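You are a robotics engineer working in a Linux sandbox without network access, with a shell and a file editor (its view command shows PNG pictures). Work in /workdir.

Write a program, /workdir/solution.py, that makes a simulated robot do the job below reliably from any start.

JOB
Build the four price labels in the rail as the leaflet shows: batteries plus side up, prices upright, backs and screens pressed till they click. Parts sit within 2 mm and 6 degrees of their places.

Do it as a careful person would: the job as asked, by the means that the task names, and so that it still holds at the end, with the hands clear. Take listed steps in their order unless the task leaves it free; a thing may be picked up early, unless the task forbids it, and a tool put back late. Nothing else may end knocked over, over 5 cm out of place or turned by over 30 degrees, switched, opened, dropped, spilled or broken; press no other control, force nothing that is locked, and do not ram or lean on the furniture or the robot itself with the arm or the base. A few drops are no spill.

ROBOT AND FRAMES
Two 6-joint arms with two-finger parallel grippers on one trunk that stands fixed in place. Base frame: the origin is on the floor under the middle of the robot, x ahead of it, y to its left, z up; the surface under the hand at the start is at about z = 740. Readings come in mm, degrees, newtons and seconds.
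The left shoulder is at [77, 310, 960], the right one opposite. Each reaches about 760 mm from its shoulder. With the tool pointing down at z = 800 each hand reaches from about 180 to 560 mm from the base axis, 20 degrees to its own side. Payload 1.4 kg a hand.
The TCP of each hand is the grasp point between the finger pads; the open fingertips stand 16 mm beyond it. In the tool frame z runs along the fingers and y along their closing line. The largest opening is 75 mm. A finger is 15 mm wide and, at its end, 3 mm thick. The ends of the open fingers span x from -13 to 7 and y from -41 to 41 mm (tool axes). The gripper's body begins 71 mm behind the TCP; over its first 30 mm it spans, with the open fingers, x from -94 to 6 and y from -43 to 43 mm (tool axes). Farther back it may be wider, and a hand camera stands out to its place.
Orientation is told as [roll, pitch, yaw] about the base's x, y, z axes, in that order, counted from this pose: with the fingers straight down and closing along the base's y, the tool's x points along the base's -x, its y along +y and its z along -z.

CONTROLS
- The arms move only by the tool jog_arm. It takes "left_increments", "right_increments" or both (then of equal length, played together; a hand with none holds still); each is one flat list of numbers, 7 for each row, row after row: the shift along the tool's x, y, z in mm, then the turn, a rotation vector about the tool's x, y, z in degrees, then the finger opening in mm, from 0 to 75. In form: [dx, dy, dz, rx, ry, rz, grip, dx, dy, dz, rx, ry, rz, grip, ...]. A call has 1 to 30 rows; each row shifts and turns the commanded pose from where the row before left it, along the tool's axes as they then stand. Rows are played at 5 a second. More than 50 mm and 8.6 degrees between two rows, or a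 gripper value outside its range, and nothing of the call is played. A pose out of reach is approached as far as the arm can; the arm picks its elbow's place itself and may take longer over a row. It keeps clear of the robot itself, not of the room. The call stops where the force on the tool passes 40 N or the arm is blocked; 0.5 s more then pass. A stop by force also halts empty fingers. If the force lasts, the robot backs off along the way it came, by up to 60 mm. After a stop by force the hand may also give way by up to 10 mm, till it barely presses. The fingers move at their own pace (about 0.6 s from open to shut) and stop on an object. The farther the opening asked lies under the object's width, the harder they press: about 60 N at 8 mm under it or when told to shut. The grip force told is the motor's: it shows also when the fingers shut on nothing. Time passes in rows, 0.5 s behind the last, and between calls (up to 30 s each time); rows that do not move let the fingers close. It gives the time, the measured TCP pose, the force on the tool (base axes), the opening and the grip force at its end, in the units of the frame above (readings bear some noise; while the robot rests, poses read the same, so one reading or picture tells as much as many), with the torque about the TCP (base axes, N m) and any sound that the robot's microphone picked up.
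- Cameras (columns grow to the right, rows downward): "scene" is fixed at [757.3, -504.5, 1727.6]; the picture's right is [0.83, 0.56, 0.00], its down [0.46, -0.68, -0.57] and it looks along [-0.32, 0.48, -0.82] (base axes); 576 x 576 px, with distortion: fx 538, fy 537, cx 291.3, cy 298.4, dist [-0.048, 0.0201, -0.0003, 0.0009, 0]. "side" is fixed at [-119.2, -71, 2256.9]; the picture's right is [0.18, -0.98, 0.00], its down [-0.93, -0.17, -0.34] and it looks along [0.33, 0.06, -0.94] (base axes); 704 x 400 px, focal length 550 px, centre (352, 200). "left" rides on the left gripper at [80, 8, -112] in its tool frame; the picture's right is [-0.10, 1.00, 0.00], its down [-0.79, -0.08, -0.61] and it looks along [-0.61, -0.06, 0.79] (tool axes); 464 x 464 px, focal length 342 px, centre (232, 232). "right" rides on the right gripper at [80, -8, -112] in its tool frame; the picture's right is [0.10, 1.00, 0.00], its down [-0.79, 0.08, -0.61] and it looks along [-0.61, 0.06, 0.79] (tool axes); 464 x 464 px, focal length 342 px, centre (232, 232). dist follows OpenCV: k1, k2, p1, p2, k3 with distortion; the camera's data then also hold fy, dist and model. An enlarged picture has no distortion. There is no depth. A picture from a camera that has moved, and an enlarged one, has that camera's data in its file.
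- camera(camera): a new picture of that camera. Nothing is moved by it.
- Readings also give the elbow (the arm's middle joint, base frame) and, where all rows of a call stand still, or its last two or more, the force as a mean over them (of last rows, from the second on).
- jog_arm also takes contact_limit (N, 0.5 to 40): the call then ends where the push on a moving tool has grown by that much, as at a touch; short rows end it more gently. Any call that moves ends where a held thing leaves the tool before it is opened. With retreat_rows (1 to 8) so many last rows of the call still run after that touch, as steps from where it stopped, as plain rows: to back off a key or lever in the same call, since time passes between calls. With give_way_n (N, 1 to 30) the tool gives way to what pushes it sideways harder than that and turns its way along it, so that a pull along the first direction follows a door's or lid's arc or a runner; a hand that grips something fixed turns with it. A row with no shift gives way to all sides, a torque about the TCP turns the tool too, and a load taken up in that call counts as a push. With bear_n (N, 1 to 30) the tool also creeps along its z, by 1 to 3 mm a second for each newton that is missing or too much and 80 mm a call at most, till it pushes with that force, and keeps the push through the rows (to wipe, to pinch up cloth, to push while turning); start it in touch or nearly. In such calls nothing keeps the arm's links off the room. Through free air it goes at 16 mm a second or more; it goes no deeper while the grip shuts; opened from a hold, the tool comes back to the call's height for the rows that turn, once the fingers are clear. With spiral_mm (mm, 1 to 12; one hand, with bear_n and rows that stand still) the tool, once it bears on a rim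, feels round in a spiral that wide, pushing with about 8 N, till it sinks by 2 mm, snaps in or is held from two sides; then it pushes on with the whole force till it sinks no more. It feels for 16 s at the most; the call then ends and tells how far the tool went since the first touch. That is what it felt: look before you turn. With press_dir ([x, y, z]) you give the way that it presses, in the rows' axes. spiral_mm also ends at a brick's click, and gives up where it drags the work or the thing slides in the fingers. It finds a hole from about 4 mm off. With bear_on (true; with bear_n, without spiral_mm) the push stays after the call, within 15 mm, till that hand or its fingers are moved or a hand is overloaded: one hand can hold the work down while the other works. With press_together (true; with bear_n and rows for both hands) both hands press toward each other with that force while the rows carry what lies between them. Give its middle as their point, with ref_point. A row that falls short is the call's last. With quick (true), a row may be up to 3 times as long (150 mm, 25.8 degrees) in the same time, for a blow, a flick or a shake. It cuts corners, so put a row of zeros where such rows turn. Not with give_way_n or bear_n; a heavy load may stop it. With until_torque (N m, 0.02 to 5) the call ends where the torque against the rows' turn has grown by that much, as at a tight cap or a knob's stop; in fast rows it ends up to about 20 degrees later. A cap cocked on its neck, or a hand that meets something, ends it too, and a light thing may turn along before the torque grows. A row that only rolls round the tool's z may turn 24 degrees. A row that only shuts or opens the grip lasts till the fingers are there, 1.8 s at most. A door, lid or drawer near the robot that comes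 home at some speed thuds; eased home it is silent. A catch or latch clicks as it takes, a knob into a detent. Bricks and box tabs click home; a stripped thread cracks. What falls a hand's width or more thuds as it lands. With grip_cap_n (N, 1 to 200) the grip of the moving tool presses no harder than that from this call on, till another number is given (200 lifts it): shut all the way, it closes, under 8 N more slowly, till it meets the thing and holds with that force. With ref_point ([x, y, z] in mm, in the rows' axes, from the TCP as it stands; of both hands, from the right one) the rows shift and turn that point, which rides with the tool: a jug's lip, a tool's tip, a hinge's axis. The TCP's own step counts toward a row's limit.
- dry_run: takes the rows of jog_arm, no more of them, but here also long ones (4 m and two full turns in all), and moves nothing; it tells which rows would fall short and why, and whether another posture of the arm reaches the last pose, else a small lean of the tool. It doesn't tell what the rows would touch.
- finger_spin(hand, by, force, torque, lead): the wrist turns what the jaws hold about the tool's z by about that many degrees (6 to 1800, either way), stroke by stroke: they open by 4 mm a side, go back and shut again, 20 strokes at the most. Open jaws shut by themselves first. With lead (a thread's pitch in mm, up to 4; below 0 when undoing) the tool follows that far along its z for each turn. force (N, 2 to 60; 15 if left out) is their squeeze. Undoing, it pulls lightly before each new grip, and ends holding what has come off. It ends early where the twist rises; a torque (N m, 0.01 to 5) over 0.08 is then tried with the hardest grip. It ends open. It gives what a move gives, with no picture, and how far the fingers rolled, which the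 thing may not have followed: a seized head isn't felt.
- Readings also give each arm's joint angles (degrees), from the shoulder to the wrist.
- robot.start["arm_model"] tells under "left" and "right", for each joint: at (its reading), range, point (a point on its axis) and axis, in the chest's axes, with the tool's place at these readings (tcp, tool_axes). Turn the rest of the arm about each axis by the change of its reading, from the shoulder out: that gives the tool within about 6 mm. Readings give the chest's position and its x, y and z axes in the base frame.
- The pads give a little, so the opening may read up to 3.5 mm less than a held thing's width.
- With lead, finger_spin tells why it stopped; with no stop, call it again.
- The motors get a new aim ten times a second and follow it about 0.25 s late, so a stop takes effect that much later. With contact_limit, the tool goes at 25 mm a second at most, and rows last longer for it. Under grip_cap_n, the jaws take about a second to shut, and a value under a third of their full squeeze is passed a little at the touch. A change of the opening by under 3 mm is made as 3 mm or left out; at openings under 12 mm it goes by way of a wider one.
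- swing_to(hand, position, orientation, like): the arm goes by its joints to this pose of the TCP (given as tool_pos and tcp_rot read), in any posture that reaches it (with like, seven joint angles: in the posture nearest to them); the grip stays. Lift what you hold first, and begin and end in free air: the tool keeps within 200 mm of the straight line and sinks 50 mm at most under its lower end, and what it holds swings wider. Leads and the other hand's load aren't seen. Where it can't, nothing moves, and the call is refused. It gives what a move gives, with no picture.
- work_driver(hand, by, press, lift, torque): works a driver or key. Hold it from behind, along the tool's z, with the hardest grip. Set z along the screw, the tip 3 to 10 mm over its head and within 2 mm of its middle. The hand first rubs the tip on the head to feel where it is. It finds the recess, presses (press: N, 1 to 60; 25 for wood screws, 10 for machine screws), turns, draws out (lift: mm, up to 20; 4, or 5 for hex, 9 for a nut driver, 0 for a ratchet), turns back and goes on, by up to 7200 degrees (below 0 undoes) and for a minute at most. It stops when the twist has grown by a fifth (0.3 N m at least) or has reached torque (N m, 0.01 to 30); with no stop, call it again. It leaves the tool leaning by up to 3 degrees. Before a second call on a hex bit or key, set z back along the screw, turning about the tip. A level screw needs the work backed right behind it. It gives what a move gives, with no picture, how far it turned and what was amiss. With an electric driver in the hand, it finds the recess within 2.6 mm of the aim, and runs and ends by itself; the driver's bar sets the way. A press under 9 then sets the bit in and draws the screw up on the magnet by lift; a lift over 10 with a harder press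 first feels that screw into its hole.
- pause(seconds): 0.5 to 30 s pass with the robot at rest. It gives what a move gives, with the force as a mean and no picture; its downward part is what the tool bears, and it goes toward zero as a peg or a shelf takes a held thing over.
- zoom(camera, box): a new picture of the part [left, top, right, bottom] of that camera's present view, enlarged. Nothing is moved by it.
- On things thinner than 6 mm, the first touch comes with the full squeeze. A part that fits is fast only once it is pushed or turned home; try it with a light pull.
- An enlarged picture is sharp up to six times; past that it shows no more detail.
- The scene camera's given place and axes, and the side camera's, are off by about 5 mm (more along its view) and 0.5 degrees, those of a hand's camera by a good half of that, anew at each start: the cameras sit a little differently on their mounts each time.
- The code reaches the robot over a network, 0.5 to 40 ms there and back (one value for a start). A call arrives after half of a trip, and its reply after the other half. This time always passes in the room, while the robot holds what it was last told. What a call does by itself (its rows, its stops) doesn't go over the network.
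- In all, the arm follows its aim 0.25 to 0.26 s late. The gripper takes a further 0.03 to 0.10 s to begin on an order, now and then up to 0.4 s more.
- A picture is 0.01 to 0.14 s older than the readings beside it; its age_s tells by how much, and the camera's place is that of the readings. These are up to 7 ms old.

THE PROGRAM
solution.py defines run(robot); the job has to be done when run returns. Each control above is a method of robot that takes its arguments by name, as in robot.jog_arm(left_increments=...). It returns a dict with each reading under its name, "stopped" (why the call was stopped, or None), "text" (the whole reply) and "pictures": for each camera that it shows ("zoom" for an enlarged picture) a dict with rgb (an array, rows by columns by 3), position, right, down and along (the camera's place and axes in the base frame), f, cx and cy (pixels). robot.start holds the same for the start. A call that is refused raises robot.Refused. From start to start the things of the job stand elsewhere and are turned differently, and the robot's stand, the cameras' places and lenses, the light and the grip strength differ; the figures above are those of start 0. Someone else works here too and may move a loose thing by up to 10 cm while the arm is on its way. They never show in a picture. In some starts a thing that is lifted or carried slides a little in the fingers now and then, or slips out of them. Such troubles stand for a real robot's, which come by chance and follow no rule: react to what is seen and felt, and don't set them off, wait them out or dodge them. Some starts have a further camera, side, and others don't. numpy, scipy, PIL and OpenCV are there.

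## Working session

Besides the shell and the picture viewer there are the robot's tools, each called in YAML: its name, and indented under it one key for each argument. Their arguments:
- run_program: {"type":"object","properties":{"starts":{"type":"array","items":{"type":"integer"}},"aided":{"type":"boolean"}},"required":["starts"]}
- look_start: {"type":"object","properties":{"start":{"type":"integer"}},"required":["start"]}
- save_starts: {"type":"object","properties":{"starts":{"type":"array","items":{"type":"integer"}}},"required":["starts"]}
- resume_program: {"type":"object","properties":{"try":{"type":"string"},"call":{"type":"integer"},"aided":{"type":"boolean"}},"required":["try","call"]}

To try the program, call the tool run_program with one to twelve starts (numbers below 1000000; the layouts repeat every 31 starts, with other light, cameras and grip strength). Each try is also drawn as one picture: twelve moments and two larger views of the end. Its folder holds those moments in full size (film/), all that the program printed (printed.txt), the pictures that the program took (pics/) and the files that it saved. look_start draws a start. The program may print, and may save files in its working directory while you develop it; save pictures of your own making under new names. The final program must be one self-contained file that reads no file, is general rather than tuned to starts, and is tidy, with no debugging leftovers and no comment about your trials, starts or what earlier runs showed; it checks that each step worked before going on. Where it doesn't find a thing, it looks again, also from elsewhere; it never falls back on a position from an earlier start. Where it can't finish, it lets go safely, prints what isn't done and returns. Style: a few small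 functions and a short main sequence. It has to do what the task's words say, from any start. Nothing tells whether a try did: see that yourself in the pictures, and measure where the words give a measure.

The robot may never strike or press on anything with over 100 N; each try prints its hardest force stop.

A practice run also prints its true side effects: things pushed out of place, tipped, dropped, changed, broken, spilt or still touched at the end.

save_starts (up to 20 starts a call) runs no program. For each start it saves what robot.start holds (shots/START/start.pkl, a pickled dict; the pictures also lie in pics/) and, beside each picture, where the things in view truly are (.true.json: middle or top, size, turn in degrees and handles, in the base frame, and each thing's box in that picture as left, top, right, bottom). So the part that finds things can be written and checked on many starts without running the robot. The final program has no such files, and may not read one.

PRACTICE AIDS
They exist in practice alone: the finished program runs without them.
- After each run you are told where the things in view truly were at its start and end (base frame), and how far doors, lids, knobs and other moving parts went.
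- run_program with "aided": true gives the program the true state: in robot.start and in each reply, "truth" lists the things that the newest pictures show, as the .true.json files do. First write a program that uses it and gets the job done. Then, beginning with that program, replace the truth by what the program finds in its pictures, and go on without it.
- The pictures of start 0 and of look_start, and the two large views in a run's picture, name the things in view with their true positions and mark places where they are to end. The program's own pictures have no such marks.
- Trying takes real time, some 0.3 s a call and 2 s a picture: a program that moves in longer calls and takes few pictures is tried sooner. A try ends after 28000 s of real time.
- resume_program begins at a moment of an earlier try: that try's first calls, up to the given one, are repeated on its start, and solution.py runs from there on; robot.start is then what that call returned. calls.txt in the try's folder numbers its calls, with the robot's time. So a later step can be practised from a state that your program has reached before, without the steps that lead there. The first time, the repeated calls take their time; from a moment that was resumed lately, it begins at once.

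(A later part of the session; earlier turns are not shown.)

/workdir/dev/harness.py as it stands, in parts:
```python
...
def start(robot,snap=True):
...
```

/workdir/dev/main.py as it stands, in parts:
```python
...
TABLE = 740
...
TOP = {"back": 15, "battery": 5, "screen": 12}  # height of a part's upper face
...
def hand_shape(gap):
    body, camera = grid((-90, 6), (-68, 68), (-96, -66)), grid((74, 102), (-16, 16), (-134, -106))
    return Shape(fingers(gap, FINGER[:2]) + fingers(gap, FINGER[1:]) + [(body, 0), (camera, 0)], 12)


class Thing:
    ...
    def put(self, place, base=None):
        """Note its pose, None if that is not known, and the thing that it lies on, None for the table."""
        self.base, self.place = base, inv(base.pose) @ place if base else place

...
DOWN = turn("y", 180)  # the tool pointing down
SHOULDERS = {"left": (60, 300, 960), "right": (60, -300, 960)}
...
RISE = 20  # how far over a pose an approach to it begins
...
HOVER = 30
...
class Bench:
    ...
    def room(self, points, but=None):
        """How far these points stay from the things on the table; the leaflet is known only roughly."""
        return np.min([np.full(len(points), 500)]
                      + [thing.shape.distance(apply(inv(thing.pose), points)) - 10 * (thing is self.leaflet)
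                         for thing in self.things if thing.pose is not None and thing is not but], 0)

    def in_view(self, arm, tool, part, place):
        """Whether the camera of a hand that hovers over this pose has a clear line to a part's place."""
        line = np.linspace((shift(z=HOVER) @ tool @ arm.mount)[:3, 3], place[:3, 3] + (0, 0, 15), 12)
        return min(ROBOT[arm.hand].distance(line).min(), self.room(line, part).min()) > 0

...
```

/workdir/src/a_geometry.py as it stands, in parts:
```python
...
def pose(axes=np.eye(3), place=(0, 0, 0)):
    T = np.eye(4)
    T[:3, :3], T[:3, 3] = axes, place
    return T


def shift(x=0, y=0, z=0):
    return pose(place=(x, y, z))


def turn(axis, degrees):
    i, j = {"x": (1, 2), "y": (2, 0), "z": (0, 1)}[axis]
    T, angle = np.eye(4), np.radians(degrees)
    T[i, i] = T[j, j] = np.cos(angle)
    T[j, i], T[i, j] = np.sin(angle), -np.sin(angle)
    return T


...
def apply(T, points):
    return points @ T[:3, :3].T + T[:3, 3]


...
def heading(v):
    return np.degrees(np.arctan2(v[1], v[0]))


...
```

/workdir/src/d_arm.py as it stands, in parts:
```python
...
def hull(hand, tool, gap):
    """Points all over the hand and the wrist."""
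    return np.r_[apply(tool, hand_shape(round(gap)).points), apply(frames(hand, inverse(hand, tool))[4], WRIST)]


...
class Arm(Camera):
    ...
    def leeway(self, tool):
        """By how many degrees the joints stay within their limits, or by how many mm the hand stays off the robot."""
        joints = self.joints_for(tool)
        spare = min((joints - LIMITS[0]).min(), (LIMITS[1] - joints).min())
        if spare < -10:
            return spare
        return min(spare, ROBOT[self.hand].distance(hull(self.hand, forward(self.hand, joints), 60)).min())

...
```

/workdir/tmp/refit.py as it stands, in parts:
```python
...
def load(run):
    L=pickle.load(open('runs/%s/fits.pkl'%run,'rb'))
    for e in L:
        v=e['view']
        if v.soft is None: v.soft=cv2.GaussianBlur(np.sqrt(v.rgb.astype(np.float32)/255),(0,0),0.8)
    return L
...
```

```bash
cd /workdir; cat src/ca_vision.py src/cc_spot.py; cat dev/harness.py dev/res.sh build.sh
```

```text
# ---------------------------------------------------------------- fitting models to pictures

ACROSS = np.array([[0, 1], [-1, 0]])  # turns a direction in a picture by a right angle


def bell(x, width):
    return np.exp(-0.5 * (x / width) ** 2)


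def clarity(contrast):
    return contrast ** 2 / (contrast ** 2 + 0.03 ** 2)


def nudged(place, pivot, change):
    return place @ shift(*pivot) @ twist(change) @ shift(*-pivot)


def sample(image, pixels):
    pixels = pixels.astype(np.float32)
    return cv2.remap(image, pixels[..., 0], pixels[..., 1], cv2.INTER_LINEAR, borderMode=cv2.BORDER_REPLICATE)


def camera_pose(picture):
    axes = Rotation.from_matrix(np.c_[picture["right"], picture["down"], picture["along"]])
    return pose(axes.as_matrix(), picture["position"])


class View:
    """A picture with its camera's pose and what stands in its way, as (shape, pose, margin)."""

    def __init__(self, picture, camera, blockers):
        self.rgb, self.focal, self.camera, self.blockers = picture["rgb"], picture["f"], camera, blockers
        self.centre = np.array([picture["cx"], picture["cy"]]) - 0.5
        self.soft = cv2.GaussianBlur(np.sqrt(self.rgb.astype(np.float32) / 255), (0, 0), 0.8)

    def pixels(self, points):
        seen = apply(inv(self.camera), points)
        return seen[..., :2] / np.maximum(seen[..., 2:], 1) * self.focal + self.centre

    def colours(self, points):
        return sample(self.rgb, self.pixels(points).reshape(len(points), -1, 2)).reshape(points.shape).astype(float)

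    def window(self, points):
        """The square part of the picture round these points."""
        pixels, size = self.pixels(points), np.array(self.rgb.shape[1::-1])
        side = np.clip(np.ptp(pixels, axis=0).max(), size.max() / 6, size.min())
        corner = np.clip((pixels.min(0) + pixels.max(0) - side) / 2, 0, size - side)
        return [int(value) for value in (*corner, *(corner + side))]

    def scale(self, point):
        return self.focal / np.linalg.norm(point - self.camera[:3, 3])

    def shows(self, points, but=None):
        pixels = self.pixels(points)
        shown = ((pixels > 2) & (pixels < np.array(self.rgb.shape[1::-1]) - 3)).all(-1)
        for shape, place, margin in self.blockers:
            if shape is not but:
                local = inv(place)
                shown[shown] = ~shape.hides(apply(local, points[shown]), apply(local, self.camera[:3, 3]), margin)
        return shown

    def edges(self, shape, place):
        """The visible edge points of a shape and their directions, in its own frame."""
        eye = apply(inv(place), self.camera[:3, 3])
        points, shown = shape.outline(eye)
        shown[shown] = self.shows(apply(place, points[shown]), shape)
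        shown[shown] = ~shape.hides(points[shown], eye, -0.15, shape.solid[shown, 0])
        return points[shown], shape.tangents[shown]

    def project(self, place, points, tangents):
        """The pixels of edge points, their directions and their shares of the edges' length in the picture."""
        pixels = self.pixels(apply(place, points))
        along = self.pixels(apply(place, points + 0.1 * tangents)) - pixels + 1e-9
        lengths = np.linalg.norm(along, axis=1)
        return pixels, unit(along), lengths / lengths.sum()

    def spaced_edges(self, shape, place):
        """As edges, but 250 of them that lie evenly spaced in the picture."""
        points, tangents = self.edges(shape, place)
        if len(points) < 12:
            return points[:0], tangents[:0]
        chosen = np.searchsorted(self.project(place, points, tangents)[2].cumsum(), np.linspace(0.002, 0.998, 250))
        return points[chosen], tangents[chosen]

    def crossings(self, pixels, along, reach):
        """Step by step on a line across each pixel: how far off the edge there lies, and its contrast."""
        steps, across = np.arange(-reach - 2, reach + 3), along @ ACROSS
        profile = sum(sample(self.soft, (pixels + k * along)[:, None] + steps[:, None] * across[:, None])
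                      for k in (-3, -1.5, 0, 1.5, 3)) / 5
        slope = np.linalg.norm(profile[:, 2:] - profile[:, :-2], axis=2)
        a, b, c = slope[:, :-2], slope[:, 1:-1], slope[:, 2:]
        peak = (b >= a) * (b > c)
        return steps[2:-2] + peak * 0.5 * (a - c) / np.minimum(a - 2 * b + c, -1e-6), peak * b

    def slopes(self, place, pivot, points, along):
        """By how many pixels the edges move sideways for each mm along and each degree about the pivot's axes."""
        moved = self.pixels(np.array([apply(nudged(place, pivot, e), points) for e in np.eye(7, 6) * 1e-3]))
        return ((moved[:6] - moved[6]) * (along @ ACROSS)).sum(2) / 1e-3


def refine(view, shape, guess, doubt, reaches=(3, 2, 1.4, 1, 0.7, 0.5, 0.5)):
    """Pull a shape's edges onto the picture's; gives its pose and the share of the edges that match."""
    prior, change, place, pivot = np.diag(1 / np.square(doubt)), np.zeros(6), guess, None
    for number, reach in enumerate(reaches):
        if number % 2 == 0:
            points, tangents = view.edges(shape, place)
        if len(points) < 12:
            return guess, 0
        pivot = points.mean(0) if pivot is None else pivot
        reach = max(1.3, reach * view.scale(apply(guess, pivot)))
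        pixels, along, share = view.project(place, points, tangents)
        offsets, contrast = view.crossings(pixels, along, int(2 * reach) + 1)
        nearest = np.arange(len(points)), (contrast / (contrast + 0.04) * bell(offsets, reach)).argmax(1)
        offset, weight = offsets[nearest], clarity(contrast[nearest]) * share * len(share)
        slopes, step = view.slopes(place, pivot, points, along), np.zeros(6)
        for _ in range(4):
            trust = weight / (1 + ((offset - step @ slopes) / (0.6 * reach)) ** 2) ** 2 / (1.5 * reach) ** 2
            step = np.linalg.solve(slopes * trust @ slopes.T + prior, slopes @ (trust * offset) - prior @ change)
        change += step
        place = nudged(guess, pivot, change)
    return place, np.mean(weight * bell(offset - step @ slopes, 0.6 * reach))


def search(view, shape, guess, reach, turns, step, keep=5):
    """The likeliest poses of a shape when it is slid in its own plane and turned by each of the turns."""
    points, tangents = view.spaced_edges(shape, guess)
    if len(points) == 0:
        return []
    pivot = shift(*points.mean(0))
    gx, gy = cv2.Sobel(view.soft, -1, 1, 0) / 4, cv2.Sobel(view.soft, -1, 0, 1) / 4
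    grain = np.stack([(gy * gy - gx * gx).sum(2), -2 * (gx * gy).sum(2)], -1)
    grain /= (gx * gx + gy * gy).sum(2, keepdims=True) + 0.04 ** 2
    grain = cv2.GaussianBlur(grain, (0, 0), max(0.7, 0.6 * step * view.scale((guess @ pivot)[:3, 3])))
    steps = np.arange(-reach, reach + step / 2, step)
    slides, found = grid(steps, steps, [0]), []
    for turned in turns:
        place = guess @ pivot @ turned @ inv(pivot)
        dx, dy = view.project(place, points, tangents)[1].T
        pixels = view.pixels(apply(place, points) + (slides @ place[:3, :3].T)[:, None])
        score = (sample(grain, pixels) * np.c_[dx * dx - dy * dy, 2 * dx * dy]).sum((1, 2)).reshape(len(steps), -1)
        peaks = np.flatnonzero(score == cv2.dilate(score, np.ones((3, 3))))
        found += [(score.flat[k], place @ shift(*slides[k])) for k in peaks]
    return [place for _, place in sorted(found, key=lambda item: -item[0])[:keep]]


def yaws(most, step=2.5):
    return [turn("z", a) for a in np.arange(-most, most + step / 2, step)]


LOOSE = (8, 8, 8, 4, 4, 4)  # doubts about a pose: mm along and degrees about its axes
FLAT = (10, 10, 3, 0.1, 0.1, 4)
CLOSE = (1.4, 1, 0.7, 0.5, 0.5)  # how far to look for edges, round by round, when a pose is nearly known


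def fit(view, shape, guess, reach=0, turns=(np.eye(4),), doubt=LOOSE, step=1.2):
    starts = search(view, shape, guess, reach, turns, step) if reach else [guess]
    return best([(guess, 0)] + [refine(view, shape, start, doubt) for start in starts])


def best(fits):
    return max(fits, key=lambda result: result[1])


def refit(view, shape, place, doubt, reach=60):
    """Fit once more from hundreds of poses round about, in case a first fit has caught neighbouring edges."""
    points, tangents = view.spaced_edges(shape, place)
    if len(points) == 0:
        return place, 0
    pivot, rows, prior = points.mean(0), np.arange(len(points)), np.diag(1 / np.square(doubt))
    pixels, along, _ = view.project(place, points, tangents)
    (offsets, contrast), slopes = view.crossings(pixels, along, reach), view.slopes(place, pivot, points, along)
    spread = np.linalg.inv(slopes @ slopes.T / len(points) / (6 * view.scale(apply(place, pivot))) ** 2 + 2 * prior)
    changes = np.random.default_rng(0).multivariate_normal(np.zeros(6), spread, 300)
    for blur in (8, 6, 4, 3, 2, 1.5, 1):
        pulls = clarity(contrast)[:, None] * bell(offsets[:, None] - np.arange(-reach, reach + 1)[:, None], blur)
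        strongest, strength = pulls.argmax(2), pulls.max(2) / blur ** 2
        for _ in range(3):
            at = rows, np.rint(changes @ slopes).clip(-reach, reach).astype(int) + reach
            weighted, aims = strength[at][:, None] * slopes, offsets[rows, strongest[at]]
            changes = np.linalg.solve(weighted @ slopes.T + prior, weighted @ aims[..., None])[..., 0]
    distinct = []
    for change in changes[np.argsort(-strength[at].sum(1))]:
        if len(distinct) < 5 and all(np.std((change - other) @ slopes) > 1 for other in distinct):
            distinct.append(change)
    return best(refine(view, shape, nudged(place, pivot, change), doubt, (1, 0.7, 0.5, 0.5)) for change in distinct)


def follow(view, shape, guess, reach, doubt):
    """The best fit within about this reach of a guess; one that lies farther along has to be clearly better."""
    found = fit(view, shape, guess, reach, yaws(10 * (reach > 20 and doubt[5] > 1)), doubt)
    fits = refine(view, shape, guess, doubt, CLOSE), found, refit(view, shape, found[0], doubt)
    return max(fits, key=lambda result: result[1] + 0.15 * bell((inv(guess) @ result[0])[0, 3], reach))


# ---------------------------------------------------------------- recognising things

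PAINTS = {"green": (-0.65, 0.8), "red": (1, 0.17), "yellow": (0.19, 1.2), "wood": (0.16, 0.26)}  # log of r/g and g/b
CELL = 3
FIELD = np.dstack(np.meshgrid(range(150, 850, CELL), range(-640, 660, CELL), [TABLE + 10])).astype(float)


def patches(view):
    """The patches of each paint on the table, as (paint, pose, length, width)."""
    shown = view.shows(FIELD)
    if not shown.any():
        return []
    logs = np.log(view.colours(FIELD) + 6)
    logs = (logs - np.median(logs[shown], 0)) * shown[..., None]
    tint, light = -np.diff(logs), np.clip(128 + 60 * logs.mean(2), 0, 255).astype(np.uint8)
    strength, found = np.linalg.norm(tint, axis=2), []
    masks = {name: (tint @ unit(np.array(paint)) > 0.975 * strength) & (strength > (0.18 if name == "wood" else 0.25))
             for name, paint in PAINTS.items()}
    masks["white"] = (light > cv2.medianBlur(light, 51) + 15.0) & (strength < 0.12)
    for name, mask in masks.items():
        mask = cv2.morphologyEx(mask.astype(np.uint8), cv2.MORPH_CLOSE, np.ones((3, 3)))
        for contour in cv2.findContours(mask, cv2.RETR_EXTERNAL, cv2.CHAIN_APPROX_SIMPLE)[0]:
            middle, (a, b), angle = cv2.minAreaRect(FIELD[contour[:, 0, 1], contour[:, 0, 0], :2].astype(np.float32))
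            found.append((name, shift(*middle, TABLE) @ turn("z", angle + 90 * (a < b)), max(a, b), min(a, b)))
    return found


def could_be(thing, paint, length, width):
    """Whether a patch has the paint and about the size of a thing."""
    if thing.kind == "battery":
        return paint == "white" and 12 < width and length < 42
    if thing.kind == "board":
        return paint == "wood" and 150 < length < 300 and 20 < width < 80
    if thing.kind in TOP:
        return paint == thing.colour and 40 < length < 130 and 30 < width < 100
    return thing.kind == "rail" and paint is None


def sweep(view, shape, x, headings):
    """The best fit of a large thing anywhere in front of the robot."""
    return best(fit(view, shape, shift(x, 0, TABLE) @ turn("z", a), 190, yaws(15, 3), FLAT, 5) for a in headings)


def rim_paint(view, part, place):
    """The colour of a back's or screen's upper face along its long sides."""
    points = grid(np.linspace(-0.3, 0.3, 15) * LABELS[part.colour][0], span(38.5), [TOP[part.kind]])
    tint = -np.diff(np.log(np.median(view.colours(apply(place, points)), 0) + 6))
    return min(LABELS, key=lambda name: np.linalg.norm(tint - np.array(PAINTS.get(name, (0, 0))) / 2))


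def lettering(view, place):
    """How dark a screen's price is on its paper, and how much more the print looks upright than upside down."""
    rows = np.arange(-16, 16.1, 0.5)
    grey = view.colours(apply(place, grid(range(-11, 12), rows, [TOP["screen"]]))).mean(1).reshape(-1, len(rows))
    ink = 1 - grey.mean(0) / np.percentile(grey, 90)
    lines = sum(1.0 * (low <= rows) * (rows <= high) for low, high in ((-14.5, -10.5), (-7.5, 5.5), (7.5, 15)))
    return ink[np.abs(rows) < 5].mean(), ink @ (lines - lines[::-1]) / np.abs(lines - lines[::-1]).sum()


def plus_sign(view, place):
    """How much darker a battery's upper face is near its middle than round it."""
    points = grid(np.arange(-9, 9, 0.3), np.arange(-9, 9, 0.3), [TOP["battery"]])
    grey, radius = view.colours(apply(place, points)).sum(1), np.hypot(*points[:, :2].T)
    return 1 - np.percentile(grey[radius < 4], 10) / np.median(grey[(6 < radius) & (radius < 9)])


def face(view, part, place):
    """The fine pattern on a part's upper face, as a unit vector."""
    x, y = (np.arange(-half, half, 0.4) for half in 0.7 * part.shape.corners.max(0)[:2])
    grey = view.colours(apply(place, grid(x, y, [TOP[part.kind]]))).sum(1).reshape(len(x), -1)
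    return unit((cv2.GaussianBlur(grey, (0, 0), 1) - cv2.GaussianBlur(grey, (0, 0), 4)).ravel())


def resembles(view, part, place):
    """Whether there is at this pose what the part has on top: a plus sign, or its colour and a screen's print."""
    if part.kind == "battery":
        return plus_sign(view, place) > 0.15
    return rim_paint(view, part, place) == part.colour and (part.kind == "back" or abs(lettering(view, place)[1]) > 0.06)


def recognise(view, thing, guess, doubt):
    """The pose of a thing near a guess, face up and the right way round; None if it is not there."""
    if thing.kind == "rail":
        fits = [fit(view, thing.shape, guess @ turn("z", a), 15, yaws(2.5), doubt, 2) for a in (0, 180)]
        (_, other), (place, match) = sorted(fits, key=lambda result: result[1])
        return place if match > max(0.42, other + 0.05) else None
    if thing.kind == "board":
        place, match = fit(view, thing.shape, guess, 30, yaws(5), doubt, 2)
        return place @ turn("z", 180 * (place[1, 0] > 0)) if match > 0.5 else None
    if thing.kind == "battery":
        place, match = fit(view, thing.shape, guess, 16, doubt=doubt)
        return place if match > 0.55 and resembles(view, thing, place) else None
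    place, match = fit(view, thing.shape, guess, 16, yaws(90, 5), doubt, 2)
    dark, upright = lettering(view, place)
    if match > 0.55 and resembles(view, thing, place) and (dark > 0.28) == (thing.kind == "screen"):
        return place @ turn("z", 180 * (thing.kind == "screen" and upright < 0))
    return None


class Camera:
    """A camera that stands apart from the hands."""
    doubt = FLAT

    def __init__(self, robot, name):
        self.robot, self.name = robot, name

    def look(self, things=(), window=None):
        """A view through the camera, or through a window of its picture."""
        reply = self.robot.zoom(camera=self.name, box=window) if window else self.robot.camera(camera=self.name)
        picture, = reply["pictures"].values()
        blockers = [(thing.shape, thing.pose, 0.5) for thing in things if thing.pose is not None]
        return View(picture, camera_pose(picture), blockers)


"""development wrapper: logging and truth"""
import sys,time,pickle,traceback,builtins
import numpy as np
import main as M
from main import *
np.set_printoptions(precision=1,suppress=True,linewidth=200)
LOG=[];ALL={};ROBOT=None;TRUTH={};T0=time.time();OUT=None;NOTES=[]
class Spy:
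    def __init__(s,r): s.r=r;s.start=r.start;s.Refused=r.Refused;s.t=0;s.n=0;s.pics=0;s.truth=[];s.take(r.start)
    def take(s,r):
        s.t=r.get('time',s.t)
        if r.get('truth'):
            s.truth=r['truth']
            for t in s.truth:
                if 'coin' not in t['name']: TRUTH[t['name']]=t
    def __getattr__(s,k):
        f=getattr(s.r,k)
        def g(**kw):
            s.n+=1;r=f(**kw);s.take(r);s.pics+=k in('camera','zoom')
            if k not in('camera','zoom'):
                extra=[l for l in r['text'].split('\n') if l and ('out of reach' in l or not l.startswith(('time','left','right','chest','head pan','stopped in','stops so')))];extra=[l for l in extra if 'stops so far' not in l]
                if extra or r['stopped']: say('  reply',(r['stopped'] or '')[:130],extra)
            return r
        return g
def say(*a): OUT.write(' '.join(('[%d %.0f] '%(ROBOT.n,ROBOT.t)+' '.join(map(str,a))).split())+'\n');OUT.flush()
def note(*a): say('!!',*a);NOTES.append('%d:'%ROBOT.n+' '.join(map(str,a)).replace("Mishap: ","").replace("label's ","").replace('the ','')[:70])
def wrap(obj,name,after=None,before=None):
    f=getattr(obj,name)
    def g(*a,**k):
        if before: before(*a,**k)
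        r=f(*a,**k)
        if after: after(r,*a,**k)
        return r
    setattr(obj,name,g)
def truth_pose(t): return shift(t['centre'][0],t['centre'][1],t['foot_top_z'][0])@turn('z',t['yaw'])
def name_of(p): return {'rail':'label rail','battery':'coin battery','board':'battery board'}.get(p.kind,f'{p.colour} label {p.kind}' if p.colour else p.kind)
def true_miss(p):
    D=[t for t in ROBOT.truth if t['name']==name_of(p)];r=TRUTH.get('label rail')
    if not D or not r: return None
    seat=truth_pose(r)@shift(LABELS[p.colour][1],0,SEAT[p.kind])
    t=min(D,key=lambda t:np.linalg.norm(t['centre']-seat[:3,3]))
    return np.r_[apply(inv(seat),truth_pose(t)[:3,3]),(t['yaw']-r['yaw']+180)%360-180,t['tilt']]
def true_place(p):
    D=[t for t in ROBOT.truth if t['name']==name_of(p)] if p.kind=='battery' else [TRUTH.get(name_of(p))]
    return [(t['centre'],t['yaw'],t['tilt']) for t in D if t]
def sighted(t):
    E=LOG[-3:];e=E[-1];top=max(x['match'] for x in E)
    return '%.2f'%e['match']+('<%.2f'%top if top>e['match']+0.02 else ''),untwist(inv(e['guess'])@e['place'])
def xy(T): return None if T is None else np.r_[T[:3,3],heading(T[:2,0])]
def start(robot,snap=True):
    global ROBOT,OUT
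    ROBOT=Spy(robot);OUT=open('log.txt','w');M.print=note
    def fitted(r,view,shape,guess,*a,**k):
        LOG.append(dict(n=ROBOT.n,view=view,cam=view.camera.copy(),blockers=list(view.blockers),shape=shape,guess=guess,args=a,kw=k,place=r[0],match=r[1],truth=ROBOT.truth))
    wrap(M,'fit',fitted);wrap(M,'refit',fitted);wrap(M,'follow',fitted)
    wrap(Arm,'calibrate',lambda r,a:say('calib %.2f'%r,untwist(a.mount)))
    wrap(Arm,'approach',lambda r,a,tool,**k:say('  am',untwist(inv(tool)@a.pose),))
    wrap(Arm,'push',lambda r,a,st:say('  push',st[-1][1],'off',untwist(inv(st[-1][0])@a.pose),'F',a.reply[a.hand+'_contact_force']))
    wrap(Arm,'feel',lambda r,a,f:say('  felt',a.clicks,'F',a.reply[a.hand+'_contact_force']))
    wrap(Arm,'grip',lambda r,a,g:g==0 and say('  grip',a.opening))
    wrap(M,'recognise',lambda r,v,t,g,d:r is not None and say('  found',t,'%.2f'%max(e['match'] for e in LOG if e['n']==ROBOT.n),xy(r),'true',true_place(t)))
    wrap(Bench,'scan',before=lambda b,c:say('scan',c.name,[str(t) for t in b.things if t.pose is None and t.kind!='battery'][:4]))
    wrap(Bench,'sight',lambda r,b,a,v,t,*x:say('  sight',t,*sighted(t),'err',a.error))
    wrap(M,'plus_sign',lambda r,*a:say('  plus %.2f'%r))
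    wrap(Bench,'slide',before=lambda b,a,t,p:(say('  slide',p),4<np.linalg.norm(p)<20 and NOTES.append('%d:nudge'%ROBOT.n)))
    wrap(Bench,'locate',lambda r,b,a,t,*x:t.base and say('  on base',t,'%.2f'%LOG[-1]['match'],untwist(inv(LOG[-1]['guess'])@LOG[-1]['place'])))
    wrap(Bench,'sight_held',lambda r,b,a,v,p:say('  held',ALL.get(ROBOT.n,'same'),untwist(a.held@DOWN),'over seat',untwist(inv(b.seat(p))@a.pose@a.held),'true',true_miss(p)))
    wrap(Bench,'plan',lambda r,b,p:say('PLAN',p,xy(p.pose),'true',true_place(p),r[0] and (r[0].hand,'tilt %.0f'%np.degrees(np.arccos(-r[1][2,2])),xy(r[2]))))
    wrap(Bench,'plan_drag',lambda r,b,p:(say('  drag',r[0].hand,r[1][:3,3],r[0].joints_for(p.pose@r[1]),r[2]),NOTES.append('%d:drag'%ROBOT.n)))
    last={};wrap(M,'refine',lambda r,v,s,g,d,*a:(d[0]==1 and last.update(r=r,g=g),d[1]==1 and ALL.update({ROBOT.n:max(ALL.get(ROBOT.n,0),round(float(r[1]),2))})))
    wrap(Bench,'inspect',lambda r,b,a,p,*x:say('  inspect','%.1f'%r,'due',b.due,'%.2f'%last['r'][1],untwist(inv(last['g'])@last['r'][0]),'true',true_miss(p)))
    wrap(Bench,'review',before=lambda b,p:(say('review',p),p.kind!='battery' and NOTES.append('%d:review %s'%(ROBOT.n,p.kind))))
    def accepted(r,b,p):
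        m=true_miss(p)
        if m is not None and (np.abs(m[:2]).max()>2.6 or abs(m[2])>0.6 or m[4]>1 or p.kind=='screen' and abs(m[3])>5): note('WRONG',p,m)
    wrap(Bench,'accept',accepted)
    if snap: wrap(Bench,'advance',before=lambda b,p:snapshot(b))
    return ROBOT
def finish():
    for e in LOG: e['view'].soft=None
    pickle.dump(LOG,open('fits.pkl','wb'));print('; '.join(NOTES[:14]),'| %d pictures, %.0f s'%(ROBOT.pics,time.time()-T0))
def snapshot(b):
    rs=[(a.reply) for a in b.arms]
    for a in b.arms+b.cameras: a.robot=None
    for a in b.arms: a.reply={k:v for k,v in a.reply.items() if k not in('pictures','truth')}
    pickle.dump(b,open('state_%d.pkl'%ROBOT.n,'wb'))
    for a in b.arms+b.cameras: a.robot=ROBOT
    for a,p in zip(b.arms,rs): a.reply=p
def restore(run,n):
    b=pickle.load(open('/workdir/runs/%s/state_%d.pkl'%(run,n),'rb'));ROBOT.n=n
    for a in b.arms+b.cameras: a.robot=ROBOT
    return b
def whole(robot):
    robot=start(robot)
    try: M.run(robot)
    except Exception: traceback.print_exc(file=OUT);NOTES.insert(0,'CRASH '+traceback.format_exc()[-200:])
    finish()
def resume(robot,run,n,count=1,prep=None):
    robot=start(robot,False)
    try:
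        b=restore(run,n);todo=[p for p in b.parts if p in b.things][:count]
        b.clicks-=todo[0].kind!='battery'
        if prep: prep(b,todo[0])
        print([b.install(p) for p in todo])
    except Exception: traceback.print_exc(file=OUT);NOTES.insert(0,'CRASH '+traceback.format_exc()[-200:])
    finish()
#!/bin/bash
# res.sh RUN N COUNT [extra python]: solution.py that resumes from a saved state
cat > /workdir/solution.py <<PY
import sys; sys.path.insert(0,'/workdir/dev')
import harness
from harness import *
prep=None
$4
def run(robot):
    harness.resume(robot,'$1',$2,$3,prep)
    print(''.join(l[:130].rstrip()+'\n' for l in open('log.txt') if any(k in l for k in ('inspect','!!','slide','push','PLAN','reply'))))
PY
#!/bin/bash
# joins the sections into dev/main.py
cd /workdir; cat src/*.py > dev/main.py
```

```bash
cd /workdir; cat tmp/far.py; echo ----; cat tmp/plan3.py; echo ----; cat tmp/near.py; echo ---; cat tmp/show.sh; echo; cat tmp/battilt.py; ls runs | tail -20
```

```text
import sys,pickle,glob;sys.path[:0]=['dev','tmp']
from harness import *
b=pickle.load(open('runs/038_start148/state_270.pkl','rb'));p=b.parts[9];a=b.arms[1]
for x in (768,758,748,738,728,700):
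    p.put(shift(x,-379,TABLE)@turn('z',-3))
    for T in b.touches(a,p)[:2]:
        H=apply(T,hand_shape(0).points);S=hand_shape(0).solid[:,0];W=hull(a.hand,T,0)[len(H):]
        print(x,'at',apply(inv(p.pose),apply(T,np.array([1,0,15.]))),'tilt %.0f'%np.degrees(np.arccos(-T[2,2])),a.joints_for(T),'leeway %.0f'%a.leeway(T),'low',[round(H[S==k,2].min()-TABLE) for k in range(6)],round(W[:,2].min()-TABLE),'room',round(b.room(hull(a.hand,T,0),p).min()))
----
import sys;sys.path[:0]=['dev','tmp']
from plan2 import *
def sim(i):
    b=bench(i);out=[]
    posts = sorted((b.board.pose @ shift(x, 0, POST_TOP) for x in POSTS), key=lambda T: (inv(b.rail.pose) @ T)[0, 3])
    for bat,post in zip(b.on_board(),posts): bat.put(post,b.board)
    for p in b.parts:
        s=''
        for k in range(5):
            a,g,spot=b.plan(p)
            if a is None:
                try: a,t,pull=b.plan_drag(p)
                except Mishap as m: s+='FAIL ';break
                T=p.pose@t;s+='D(%.0f,%.0f|%.0f,%.0f t%.0f)'%(*t[:2,3],*pull[:2],np.degrees(np.arccos(-T[2,2])));p.put(shift(*pull)@p.pose);continue
            s+=a.hand[0]+'%.0f'%np.degrees(np.arccos(-g[2,2]))
            if spot is None: break
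            p.put(spot);s+='>'
        else: s+='LOOP'
        out.append(s);b.accept(p)
    return ' '.join(out)
if __name__=='__main__':
    b=bench(0);print([round(a.leeway(outlook(a,*o))) for a in b.arms[:1] for o in OUTLOOKS])
    for i in map(int,sys.argv[1:]):
        t0=time.time();print(i,sim(i),'%.0fs'%(time.time()-t0),flush=True)
----
"""plans for a part that lies near the deck"""
import sys;sys.path[:0]=['dev','tmp']
from plan2 import *
b=bench(6);rng=np.random.default_rng(1)
for p in b.parts: p.put(None)
p=b.parts[8]
for x in (155,170,185,200):
    out=[]
    for y in (-480,-400,-330,-270,-200,-120,-40,0):
        p.put(shift(x,y,TABLE)@turn('z',rng.uniform(0,360)));b.tried=[]
        a,g,spot=b.plan(p)
        if a: out.append(a.hand[0]+'%.0f'%np.degrees(np.arccos(-g[2,2]))+'>'*(spot is not None));continue
        try: a,t,pull=b.plan_drag(p);T=p.pose@t;out.append('D(t%.0f s%.0f)'%(np.degrees(np.arccos(-T[2,2])),inverse(a.hand,T)[5]))
        except Mishap as m: out.append('FAIL')
    print(x,out,flush=True)
---
show () 
{ 
    awk -v a=$2 -v b=$3 '{n=substr($1,2)+0; if(n>=a&&n<=b) print}' runs/$1/log.txt | grep -v "reply \['stops so far" | cut -c1-${4:-200}
}

"""true state of the batteries when they were accepted, and at the last picture"""
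import sys,re,glob,pickle,numpy as np
sys.path[:0]=['dev','tmp']
from harness import *
for d in sorted(glob.glob('runs/'+sys.argv[1]+'*')):
    try: L=pickle.load(open(d+'/fits.pkl','rb'))
    except Exception: continue
    last={};rail=None
    for e in L:
        for t in e['truth']:
            if t['name']=='label rail': rail=t
    for e in L:
        for t in e['truth']:
            if t['name']=='coin battery' and 772<t['centre'][2]<778:
                q=apply(inv(truth_pose(rail)),np.array(t['centre']))
                for c,(l,at) in LABELS.items():
                    if np.hypot(q[0]-at,q[1])<5: last[c]=(t['tilt'],t['centre'][2],t['foot_top_z'],round(float(np.hypot(q[0]-at,q[1])),1),e['n'])
    print(d[5:],{c:v for c,v in last.items() if v[0]>1 or v[1]!=774 or v[3]>2.5},len(last))
036_start136
036_start137
036_start139
036_start140
036_start143
036_start144
037_start124
037_start145
037_start146
037_start147
037_start150
037_start152
038_start126
038_start129
038_start148
038_start150
039_start150
040_start126
041_start129
042_start148
```

```bash
cd /workdir; source tmp/show.sh; show 042_start148 270 330 170 | head -70; echo; python tmp/far.py
```

```text
[270 542] PLAN white label's screen [ 768. -379. 740. -3.2] true [([758.0, -382.0, 746.0], -2.0, 0)] None
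[270 542] drag right [-33.5 -0.4 23.6] [-11.4 71.6 62.2 -4. -4. 85.9] [-137.9 24.3 0. ]
[273 552] am [-4. -8.4 0.2 1.2 -0.4 -0.2]
[274 555] am [-0.3 -4.4 1.4 0.4 -0.3 -0.1]
[275 557] am [ 0. 3.4 -0.1 -0.6 0.1 0.1]
[276 557] sight white label's screen 0.90 [-0.1 -3.6 2.8 -0.7 -0.4 0.2] err [-0.1 0.3 0.1 0.3 -0.1 1. 10.9 3.3 3.1]
[276 557] slide [-137.9 24.3 0. ]
[277 560] am [ 0.6 -3.4 -0.2 0.4 -0.1 -0.2]
[278 563] am [ 0.2 -0.5 0.6 0.4 0. 0.2]
[279 564] push 8 off [-2. -3.9 2.3 0.3 0.2 0.5] F [-3.0, -0.6, 10.5]
[281 570] scan scene ["white label's screen"]
[284 570] found white label's screen 0.91 [ 768. -378.9 742.7 -3.2] true [([758.0, -382.0, 746.0], -2.0, 0)]
[284 570] PLAN white label's screen [ 768. -378.9 740. -3.2] true [([758.0, -382.0, 746.0], -2.0, 0)] None
[284 570] drag right [-11.5 -0.4 23.6] [-11.3 77.3 49.9 2.3 -3.7 85.8] [-137.9 24.3 0. ]
[286 578] am [-2.1 -2.6 2.2 0.1 0.1 0. ]
[287 580] am [-1. 4.3 -1.2 -0.6 -0.2 -0. ]
[288 582] am [ 0.4 -2.5 -1.5 0.2 0.2 0.2]
[289 582] sight white label's screen 0.90 [ 0.2 -1.4 0.6 -0.7 0.1 0.2] err [-0. 0.3 0.1 0.3 -0.1 1.1 11.1 2.7 3.2]
[289 582] slide [-137.9 24.3 0. ]
[290 586] am [ 0.8 -2.4 1.5 0.3 0. -0.1]
[291 588] reply stopped in row 5 (right hand): the arm was blocked (hand on something outside); the commanded pose is now the measured one []
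[291 588] !! Mishap: the right arm stopped in row 5 (right hand): the arm was blocked (hand on something outside); the commanded pose is now the measured one.
[294 591] PLAN white label's screen [ 768.4 -379.8 740.5 -3. ] true [([756.0, -382.0, 746.0], -3.0, 0)] None
[294 591] drag right [-11.5 -0.4 23.6] [-11.4 77.3 49.7 2.4 -3.7 85.7] [-137.9 24.3 0. ]
[296 596] am [ 2.4 12.8 -2.5 -1.3 -0.1 -0.4]
[297 599] am [-1.3 4.6 -1.2 -0.8 -0.1 0.1]
[298 601] am [-0.3 -7.2 1. 0.8 0.1 -0. ]
[299 601] sight white label's screen 0.90 [-2.2 0.4 0.3 0. -0.1 -0.1] err [ 0. 0.3 0.1 0.3 -0.2 1.2 11.7 2.1 3.1]
[299 601] slide [-137.9 24.3 0. ]
[300 604] am [ 0.5 -4.8 1.4 0.4 0.1 0.2]
[301 607] am [ 0.6 -0.9 0.7 0.1 0.1 -0.3]
[302 608] push 8 off [-0.7 -4.3 1.6 0.5 0. 0.2] F [-8.5, 1.9, 9.7]
[304 614] scan scene ["white label's screen"]
[307 614] found white label's screen 0.91 [ 765.1 -378.7 742.8 -3.4] true [([756.0, -382.0, 746.0], -3.0, 0)]
[307 614] PLAN white label's screen [ 765.1 -378.7 740. -3.4] true [([756.0, -382.0, 746.0], -3.0, 0)] None
[307 614] drag right [-11.5 -0.4 23.6] [-11.3 76. 52.6 0.8 -3.6 85.6] [-137.9 24.3 0. ]
[309 621] am [-0.2 -0.8 0.1 0.3 0.1 0.1]
[310 621] sight white label's screen 0.90 [ 1.5 -0.9 0.9 -0.4 0. 0.1] err [ 0. 0.3 0.1 0.3 -0.2 1.3 11.5 2.1 3.2]
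[310 621] slide [-137.9 24.3 0. ]
[311 625] am [ 0.3 -1.1 -1. 0.2 0.1 -0.1]
[312 626] push 8 off [-0.7 -4. 2.4 0.3 0.1 0.1] F [-3.4, 0.2, 10.1]
[314 632] scan scene ["white label's screen"]
[317 632] found white label's screen 0.91 [ 764.3 -378.7 742.8 -3.4] true [([755.0, -381.0, 746.0], -3.0, 0)]
[317 632] PLAN white label's screen [ 764.3 -378.7 740. -3.4] true [([755.0, -381.0, 746.0], -3.0, 0)] None
[317 632] drag right [-11.5 -0.4 23.6] [-11.3 75.8 52.9 0.6 -3.6 85.5] [-137.9 24.3 0. ]
[319 639] am [-0.6 3.3 -1.1 -0.5 -0. 0.2]
[320 641] am [-0.5 0.7 0.4 -0.2 0. -0.2]
[321 641] sight white label's screen 0.91 [ 0.5 -0.3 -0.7 -0.3 0.1 0.2] err [ 0. 0.3 0.1 0.3 -0.2 1.3 11.2 2. 3. ]
[321 641] slide [-137.9 24.3 0. ]
[322 645] am [ 0.7 -0.8 1.1 0.2 0.2 -0.1]
[323 646] push 8 off [-1. -2.7 1.7 0.3 0.1 0.2] F [-5.5, 1.8, 9.1]
[325 652] scan scene ["white label's screen"]
[328 652] found white label's screen 0.91 [ 764.4 -378.6 742.8 -3.4] true [([755.0, -381.0, 746.0], -3.0, 0)]
[328 652] PLAN white label's screen [ 764.4 -378.6 740. -3.4] true [([755.0, -381.0, 746.0], -3.0, 0)] None
[328 652] drag right [-11.5 -0.4 23.6] [-11.3 75.9 52.7 0.8 -3.6 85.5] [-137.9 24.3 0. ]
[330 659] am [ 0.8 0.2 -1.6 0.1 -0.1 0.1]

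768 at [-0.  0. 14.] tilt 52 [ -6.9  75.4  53.3   1.2 -15.5 -91.2] leeway 13 low [12, 14, 20, 25, 12, 61] 60 room 12
768 at [-22.  -0.  14.] tilt 50 [-11.4  71.6  62.2  -4.   -4.   85.9] leeway 22 low [14, 11, 25, 20, 14, 80] 59 room 53
758 at [ 0.  0. 14.] tilt 52 [-6.3 72.5 59.4 -2.3 15.  89.2] leeway 19 low [14, 12, 25, 20, 12, 61] 60 room 10
758 at [ 0.  0. 14.] tilt 50 [-11.3  74.8  55.4  -0.4  -3.8  86. ] leeway 15 low [14, 11, 25, 20, 14, 80] 59 room 43
748 at [-22.   0.  14.] tilt 40 [ -2.2  70.1  57.3  12.3   2.8 -87.6] leeway 17 low [12, 14, 23, 27, 32, 96] 77 room 9
748 at [-22.   0.  14.] tilt 40 [-11.6  70.4  56.7  12.7  -3.3  85.2] leeway 17 low [14, 12, 27, 23, 32, 96] 77 room 57
738 at [-22.   0.  14.] tilt 40 [ -2.2  67.4  62.9   9.4   2.8 -87.5] leeway 23 low [12, 14, 23, 27, 32, 96] 77 room 18
738 at [-22.   0.  14.] tilt 40 [-11.8  67.7  62.3   9.8  -3.4  85.1] leeway 22 low [14, 12, 27, 23, 32, 96] 77 room 59
728 at [-0.  0. 14.] tilt 40 [-11.7  71.   55.5  13.3  -3.2  85.3] leeway 15 low [14, 12, 27, 23, 32, 96] 77 room 58
728 at [-0.  0. 14.] tilt 42 [-6.6 68.8 59.1 11.8 15.1 89.2] leeway 19 low [13, 12, 27, 23, 30, 75] 78 room 30
700 at [-22.  -0.  14.] tilt 30 [ -2.5  64.   63.5  22.2   2.3 -87. ] leeway 23 low [12, 13, 26, 29, 50, 111] 93 room 33
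700 at [-22.  -0.  14.] tilt 30 [-12.4  64.3  62.9  22.5  -2.7  84.5] leeway 23 low [13, 12, 29, 26, 50, 111] 93 room 45
```

```bash
cd /workdir; source tmp/show.sh; show 038_start148 270 400 150 | grep -E "drag|slide|push|PLAN|reply|found|!!" | head -70
```

```text
[270 542] PLAN white label's screen [ 768. -379. 740. -3.2] true [([758.0, -382.0, 746.0], -2.0, 0)] None
[270 542] drag right [-11.1 3.5 23.5] [-6.2 75.3 53.4 0.9 15. 89.2] [-137.9 24.3 0. ]
[276 558] !! Mishap: the white label's screen is not where it was expected.
[278 558] found white label's screen 0.77 [ 768.2 -379. 742.8 -3.1] true [([759.0, -382.0, 746.0], -3.0, 0)]
[278 558] PLAN white label's screen [ 768.2 -379. 740. -3.1] true [([759.0, -382.0, 746.0], -3.0, 0)] None
[278 558] drag right [-11.1 3.6 23.5] [-6.2 75.4 53.2 1. 15. 89.2] [-137.9 24.3 0. ]
[281 565] !! Mishap: the white label's screen is not where it was expected.
[284 565] found white label's screen 0.76 [ 768.3 -378.9 742.7 -3.1] true [([759.0, -382.0, 746.0], -3.0, 0)]
[284 565] PLAN white label's screen [ 768.3 -378.9 740. -3.1] true [([759.0, -382.0, 746.0], -3.0, 0)] None
[284 565] drag right [-11.1 3.5 23.5] [-6.2 75.4 53.2 1. 15. 89.2] [-137.9 24.3 0. ]
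[288 576] !! Mishap: the white label's screen is not where it was expected.
[291 576] found white label's screen 0.76 [ 768.3 -379. 742.7 -3.1] true [([759.0, -382.0, 746.0], -3.0, 0)]
[291 576] PLAN white label's screen [ 768.3 -379. 740. -3.1] true [([759.0, -382.0, 746.0], -3.0, 0)] None
[291 576] drag right [-11.1 3.6 23.5] [-6.2 75.4 53.2 1. 15. 89.2] [-137.9 24.3 0. ]
[294 584] slide [-137.9 24.3 0. ]
[296 588] push 4 off [ 0.5 -0.3 -0.3 -0. 0.2 0.1] F [-3.3, 1.7, 5.2]
[301 594] found white label's screen 0.90 [ 762.2 -378.1 742.8 -2.9] true [([753.0, -381.0, 746.0], -2.0, 0)]
[301 594] PLAN white label's screen [ 762.2 -378.1 740. -2.9] true [([753.0, -381.0, 746.0], -2.0, 0)] None
[301 594] drag right [-11.1 3.6 23.5] [-6.3 73.1 57.9 -1.6 15.2 89. ] [-137.9 24.3 0. ]
[304 601] slide [-137.9 24.3 0. ]
[306 606] push 4 off [ 0.8 -0.4 0.4 0. 0.3 0.3] F [-9.3, 1.2, 6.5]
[311 612] found white label's screen 0.91 [ 753.8 -376.7 742.8 -2.4] true [([744.0, -380.0, 746.0], -2.0, 0)]
[311 612] PLAN white label's screen [ 753.8 -376.7 740. -2.4] true [([744.0, -380.0, 746.0], -2.0, 0)] None
[311 612] drag right [-11.5 -0.2 23.6] [-11.3 73. 59.2 -2.6 -3.6 85.6] [-137.9 24.3 0. ]
[314 619] slide [-137.9 24.3 0. ]
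[316 624] push 4 off [-1. -0.9 0.2 0. 0.1 0.3] F [-7.6, 1.8, 7.8]
[321 630] found white label's screen 0.90 [ 748.9 -375.7 742.7 -2.8] true [([739.0, -379.0, 746.0], -2.0, 0)]
[321 630] PLAN white label's screen [ 748.9 -375.7 740. -2.8] true [([739.0, -379.0, 746.0], -2.0, 0)] None
[321 630] drag right [-31.7 -0.4 25.5] [-11.5 69.9 57.5 12. -3.1 84.8] [-137.9 24.3 0. ]
[325 640] slide [-137.9 24.3 0. ]
[328 647] push 4 off [-0.5 -1.7 0.5 0.2 0.2 0.5] F [-1.5, 0.6, 7.5]
[334 653] found white label's screen 0.91 [ 633.1 -356.3 742.1 -5.4] true [([623.0, -361.0, 746.0], -5.0, 0)]
[334 653] PLAN white label's screen [ 633.1 -356.3 740. -5.4] true [([623.0, -361.0, 746.0], -5.0, 0)] ('right', 'tilt 30', None)
[348 686] push 3 off [-0.4 0.8 -1.2 0. -0.5 0.3] F [-0.8, 0.1, 6.9]
[349 687] push 10 off [ 0.1 1.3 0.5 -0.2 -0.3 0.3] F [-5.0, -1.2, 13.9]
[350 688] reply ['heard: snap']
[350 688] push 16 off [ 1.9 1.4 1.6 -0.3 -0.1 0.5] F [-2.4, -0.2, 18.6]
[351 689] push 0 off [-0. 0.4 -0.1 -0. -0.6 0.4] F [-3.3, -0.3, 5.5]
[354 692] PLAN red label's screen [ 450.3 -388.1 740. -164.7] true [([440.0, -395.0, 746.0], -164.0, 0)] ('right', 'tilt 10', None)
[369 727] push 3 off [-0.1 -1. -1.2 0.4 0.5 0.4] F [-3.4, -1.4, 6.9]
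[370 728] push 10 off [-0.8 -1.4 0.4 0.5 0.4 0.5] F [1.2, -0.2, 14.6]
[371 729] push 16 off [-1.3 -2.4 1.6 0.6 0.4 0.5] F [0.8, 0.0, 18.5]
[372 730] reply ['heard: snap']
[372 730] push 22 off [-2.9 -5.2 4.6 1.2 0.1 0.6] F [0.3, 0.0, 23.7]
[373 731] push 0 off [ 1.7 -1.2 -0.1 0.4 0.9 0.3] F [-0.8, -2.0, 5.7]
[376 734] PLAN yellow label's screen [ 509.7 -521.8 740. 28.2] true [([501.0, -528.0, 746.0], 29.0, 0)] ('right', 'tilt 20', None)
[390 766] push 3 off [-0.4 0.5 -1.5 0.2 -0.5 0.3] F [-6.6, -5.7, 6.8]
[391 768] push 10 off [ 0.3 0.8 -0.4 0.1 -0.4 0.3] F [-2.2, -0.5, 13.1]
[392 769] push 16 off [ 1. 1.4 1.1 -0.1 -0.3 0.4] F [-1.4, -1.7, 18.8]
[393 770] reply ['heard: snap']
[393 770] push 22 off [ 2.3 2.4 2.8 -0.5 0. 0.5] F [-5.3, -4.2, 24.3]
[394 771] push 0 off [-0.1 0.1 -0.8 0. -0.5 0.5] F [-9.2, -6.9, 3.9]
```

```bash
cd /workdir; cat > tmp/far2.py <<'E'
import sys,pickle,glob;sys.path[:0]=['dev','tmp']
from harness import *
b=pickle.load(open('runs/038_start148/state_270.pkl','rb'));part=b.parts[9];arm=b.arms[1]
print(arm.error)
for X in (778,768):
  part.put(shift(X,-379,TABLE)@turn('z',-3));outward=heading(part.pose[:3, 3] - SHOULDERS[arm.hand]);out=[]
  for x,tilt,roll,spin in product((-22,0),range(30,61,5),(0,-15,15),(0,-30,30,-45,45,-60,60,-75,75,-90,90,-105,105)):
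    tool = turn("z", outward) @ turn("y", -tilt) @ turn("x", roll) @ DOWN @ turn("z", spin)
    tool = shift(*apply(part.pose, np.array([x, 0, TOP[part.kind] + 2]))) @ tool @ shift(-1, 0, -15)
    s1,s2=arm.leeway(tool), arm.leeway(shift(z=HOVER + RISE) @ tool)
    H=apply(tool,hand_shape(0).points);S=hand_shape(0).solid[:,0]
    low=H[S>=4,2].min()-TABLE
    if min(s1,s2)>-5 and low>18: out.append((low,x,tilt,roll,spin,s1,s2,b.in_view(arm,tool,part,part.pose),b.room(hull(arm.hand,tool,0),part).min()))
  print(X)
  for o in sorted(out,reverse=True)[:22]: print('  low %.0f x %d tilt %d roll %d spin %d leeway %.0f %.0f view %d room %.0f'%o)
E
python tmp/far2.py; python - <<'E'
import pickle,glob
s=pickle.load(open(sorted(glob.glob('/workdir/shots/*/start.pkl'))[0],'rb'))
for j in s['arm_model']['right']['joints'] if 'joints' in s['arm_model']['right'] else s['arm_model']['right'].items(): print(j)
E
```

```text
[-0.3  0.2  0.1  0.1 -0.1  0.7  9.3  3.7  2.8]
778
  low 34 x -22 tilt 45 roll 15 spin -60 leeway -2 -4 view 1 room 18
  low 34 x -22 tilt 45 roll -15 spin 60 leeway -2 -3 view 1 room 10
  low 30 x -22 tilt 40 roll 15 spin -90 leeway -2 -3 view 1 room 8
  low 30 x -22 tilt 40 roll -15 spin 90 leeway -1 -3 view 1 room 6
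  low 30 x -22 tilt 50 roll 0 spin 45 leeway 4 4 view 1 room 19
  low 30 x -22 tilt 50 roll 0 spin -45 leeway 5 4 view 1 room 2
  low 28 x -22 tilt 40 roll 15 spin -105 leeway 3 3 view 1 room 12
  low 28 x -22 tilt 40 roll -15 spin 105 leeway 6 6 view 1 room -0
  low 26 x -22 tilt 45 roll 15 spin -75 leeway 6 5 view 1 room 18
  low 26 x -22 tilt 45 roll -15 spin 75 leeway 6 5 view 1 room 16
  low 25 x -22 tilt 50 roll 15 spin -60 leeway 11 11 view 1 room 22
  low 25 x -22 tilt 50 roll -15 spin 60 leeway 12 12 view 1 room 12
  low 25 x -22 tilt 45 roll 0 spin 75 leeway 1 0 view 1 room 47
  low 25 x -22 tilt 45 roll 0 spin -75 leeway 2 1 view 1 room -3
  low 23 x -22 tilt 45 roll 0 spin 90 leeway 7 8 view 1 room 41
  low 23 x -22 tilt 45 roll 0 spin -90 leeway 8 8 view 1 room -9
  low 22 x -22 tilt 50 roll 0 spin 30 leeway 1 -0 view 1 room 13
  low 22 x -22 tilt 50 roll 0 spin -30 leeway 1 0 view 1 room -0
  low 21 x -22 tilt 45 roll 15 spin -90 leeway 12 12 view 1 room 13
  low 21 x -22 tilt 45 roll -15 spin 90 leeway 12 12 view 1 room 9
  low 21 x -22 tilt 50 roll 0 spin 60 leeway 8 8 view 1 room 32
  low 21 x -22 tilt 50 roll 0 spin -60 leeway 9 9 view 1 room 2
768
  low 38 x -22 tilt 45 roll 0 spin 45 leeway -2 -4 view 1 room 20
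  low 38 x -22 tilt 45 roll 0 spin -45 leeway -2 -4 view 1 room 4
  low 37 x -22 tilt 35 roll 15 spin -105 leeway -0 -3 view 1 room 14
  low 37 x -22 tilt 35 roll -15 spin 105 leeway -0 -2 view 1 room 3
  low 36 x -22 tilt 40 roll 15 spin -75 leeway -1 -3 view 1 room 19
  low 36 x -22 tilt 40 roll -15 spin 75 leeway -0 -3 view 1 room 23
  low 34 x -22 tilt 45 roll 15 spin -60 leeway 7 6 view 1 room 23
  low 34 x -22 tilt 45 roll -15 spin 60 leeway 7 6 view 1 room 14
  low 32 x -22 tilt 40 roll 0 spin 90 leeway 2 1 view 1 room 45
  low 32 x -22 tilt 40 roll 0 spin -90 leeway 3 2 view 1 room -8
  low 30 x -22 tilt 40 roll 15 spin -90 leeway 7 6 view 1 room 14
  low 30 x -22 tilt 40 roll -15 spin 90 leeway 7 6 view 1 room 15
  low 30 x -22 tilt 45 roll 15 spin -45 leeway -0 -2 view 1 room 23
  low 30 x -22 tilt 45 roll -15 spin 45 leeway 0 -2 view 1 room 1
  low 30 x -22 tilt 45 roll 0 spin 60 leeway 3 2 view 1 room 33
  low 30 x -22 tilt 45 roll 0 spin -60 leeway 4 3 view 1 room 4
  low 30 x -22 tilt 50 roll 0 spin 45 leeway 12 11 view 1 room 23
  low 30 x -22 tilt 50 roll 0 spin -45 leeway 12 12 view 1 room 10
  low 28 x -22 tilt 40 roll 15 spin -105 leeway 3 3 view 1 room 20
  low 28 x -22 tilt 40 roll -15 spin 105 leeway 6 6 view 1 room 8
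  low 26 x -22 tilt 45 roll 15 spin -75 leeway 13 12 view 1 room 22
  low 26 x -22 tilt 45 roll -15 spin 75 leeway 13 13 view 1 room 24
('at', [30.95, 15.06, 0.0, 92.18, 72.56, 90.15, 30.36])
('range', [[-148.0, 173.0], [-88.0, 118.0], [0.0, 0.0], [2.0, 175.0], [-88.0, 88.0], [2.0, 178.0], [-118.0, 118.0]])
('point', [[60.0, -300.0, -40.9], [77.1, -289.7, 0.0], [77.1, -289.7, 0.0], [136.0, -254.4, 254.9], [351.9, -124.9, 239.6], [386.0, -104.5, 165.8], [352.3, -124.8, 130.3]])
('axis', [[0.0, 0.0, 1.0], [-0.5143, 0.8576, 0.0], [0.0, 0.0, 0.0], [-0.5143, 0.8576, 0.0], [-0.5143, 0.8576, 0.0], [-0.8576, -0.5143, -0.0036], [0.0044, -0.0004, -1.0]])
('slides', [False, False, False, False, False, False, False])
('tcp', [308.9, -125.3, -0.9])
('tool_axes', [[-0.9999, -0.0104, -0.0044], [-0.0104, 0.9999, -0.0004], [0.0044, -0.0004, -1.0]])
```

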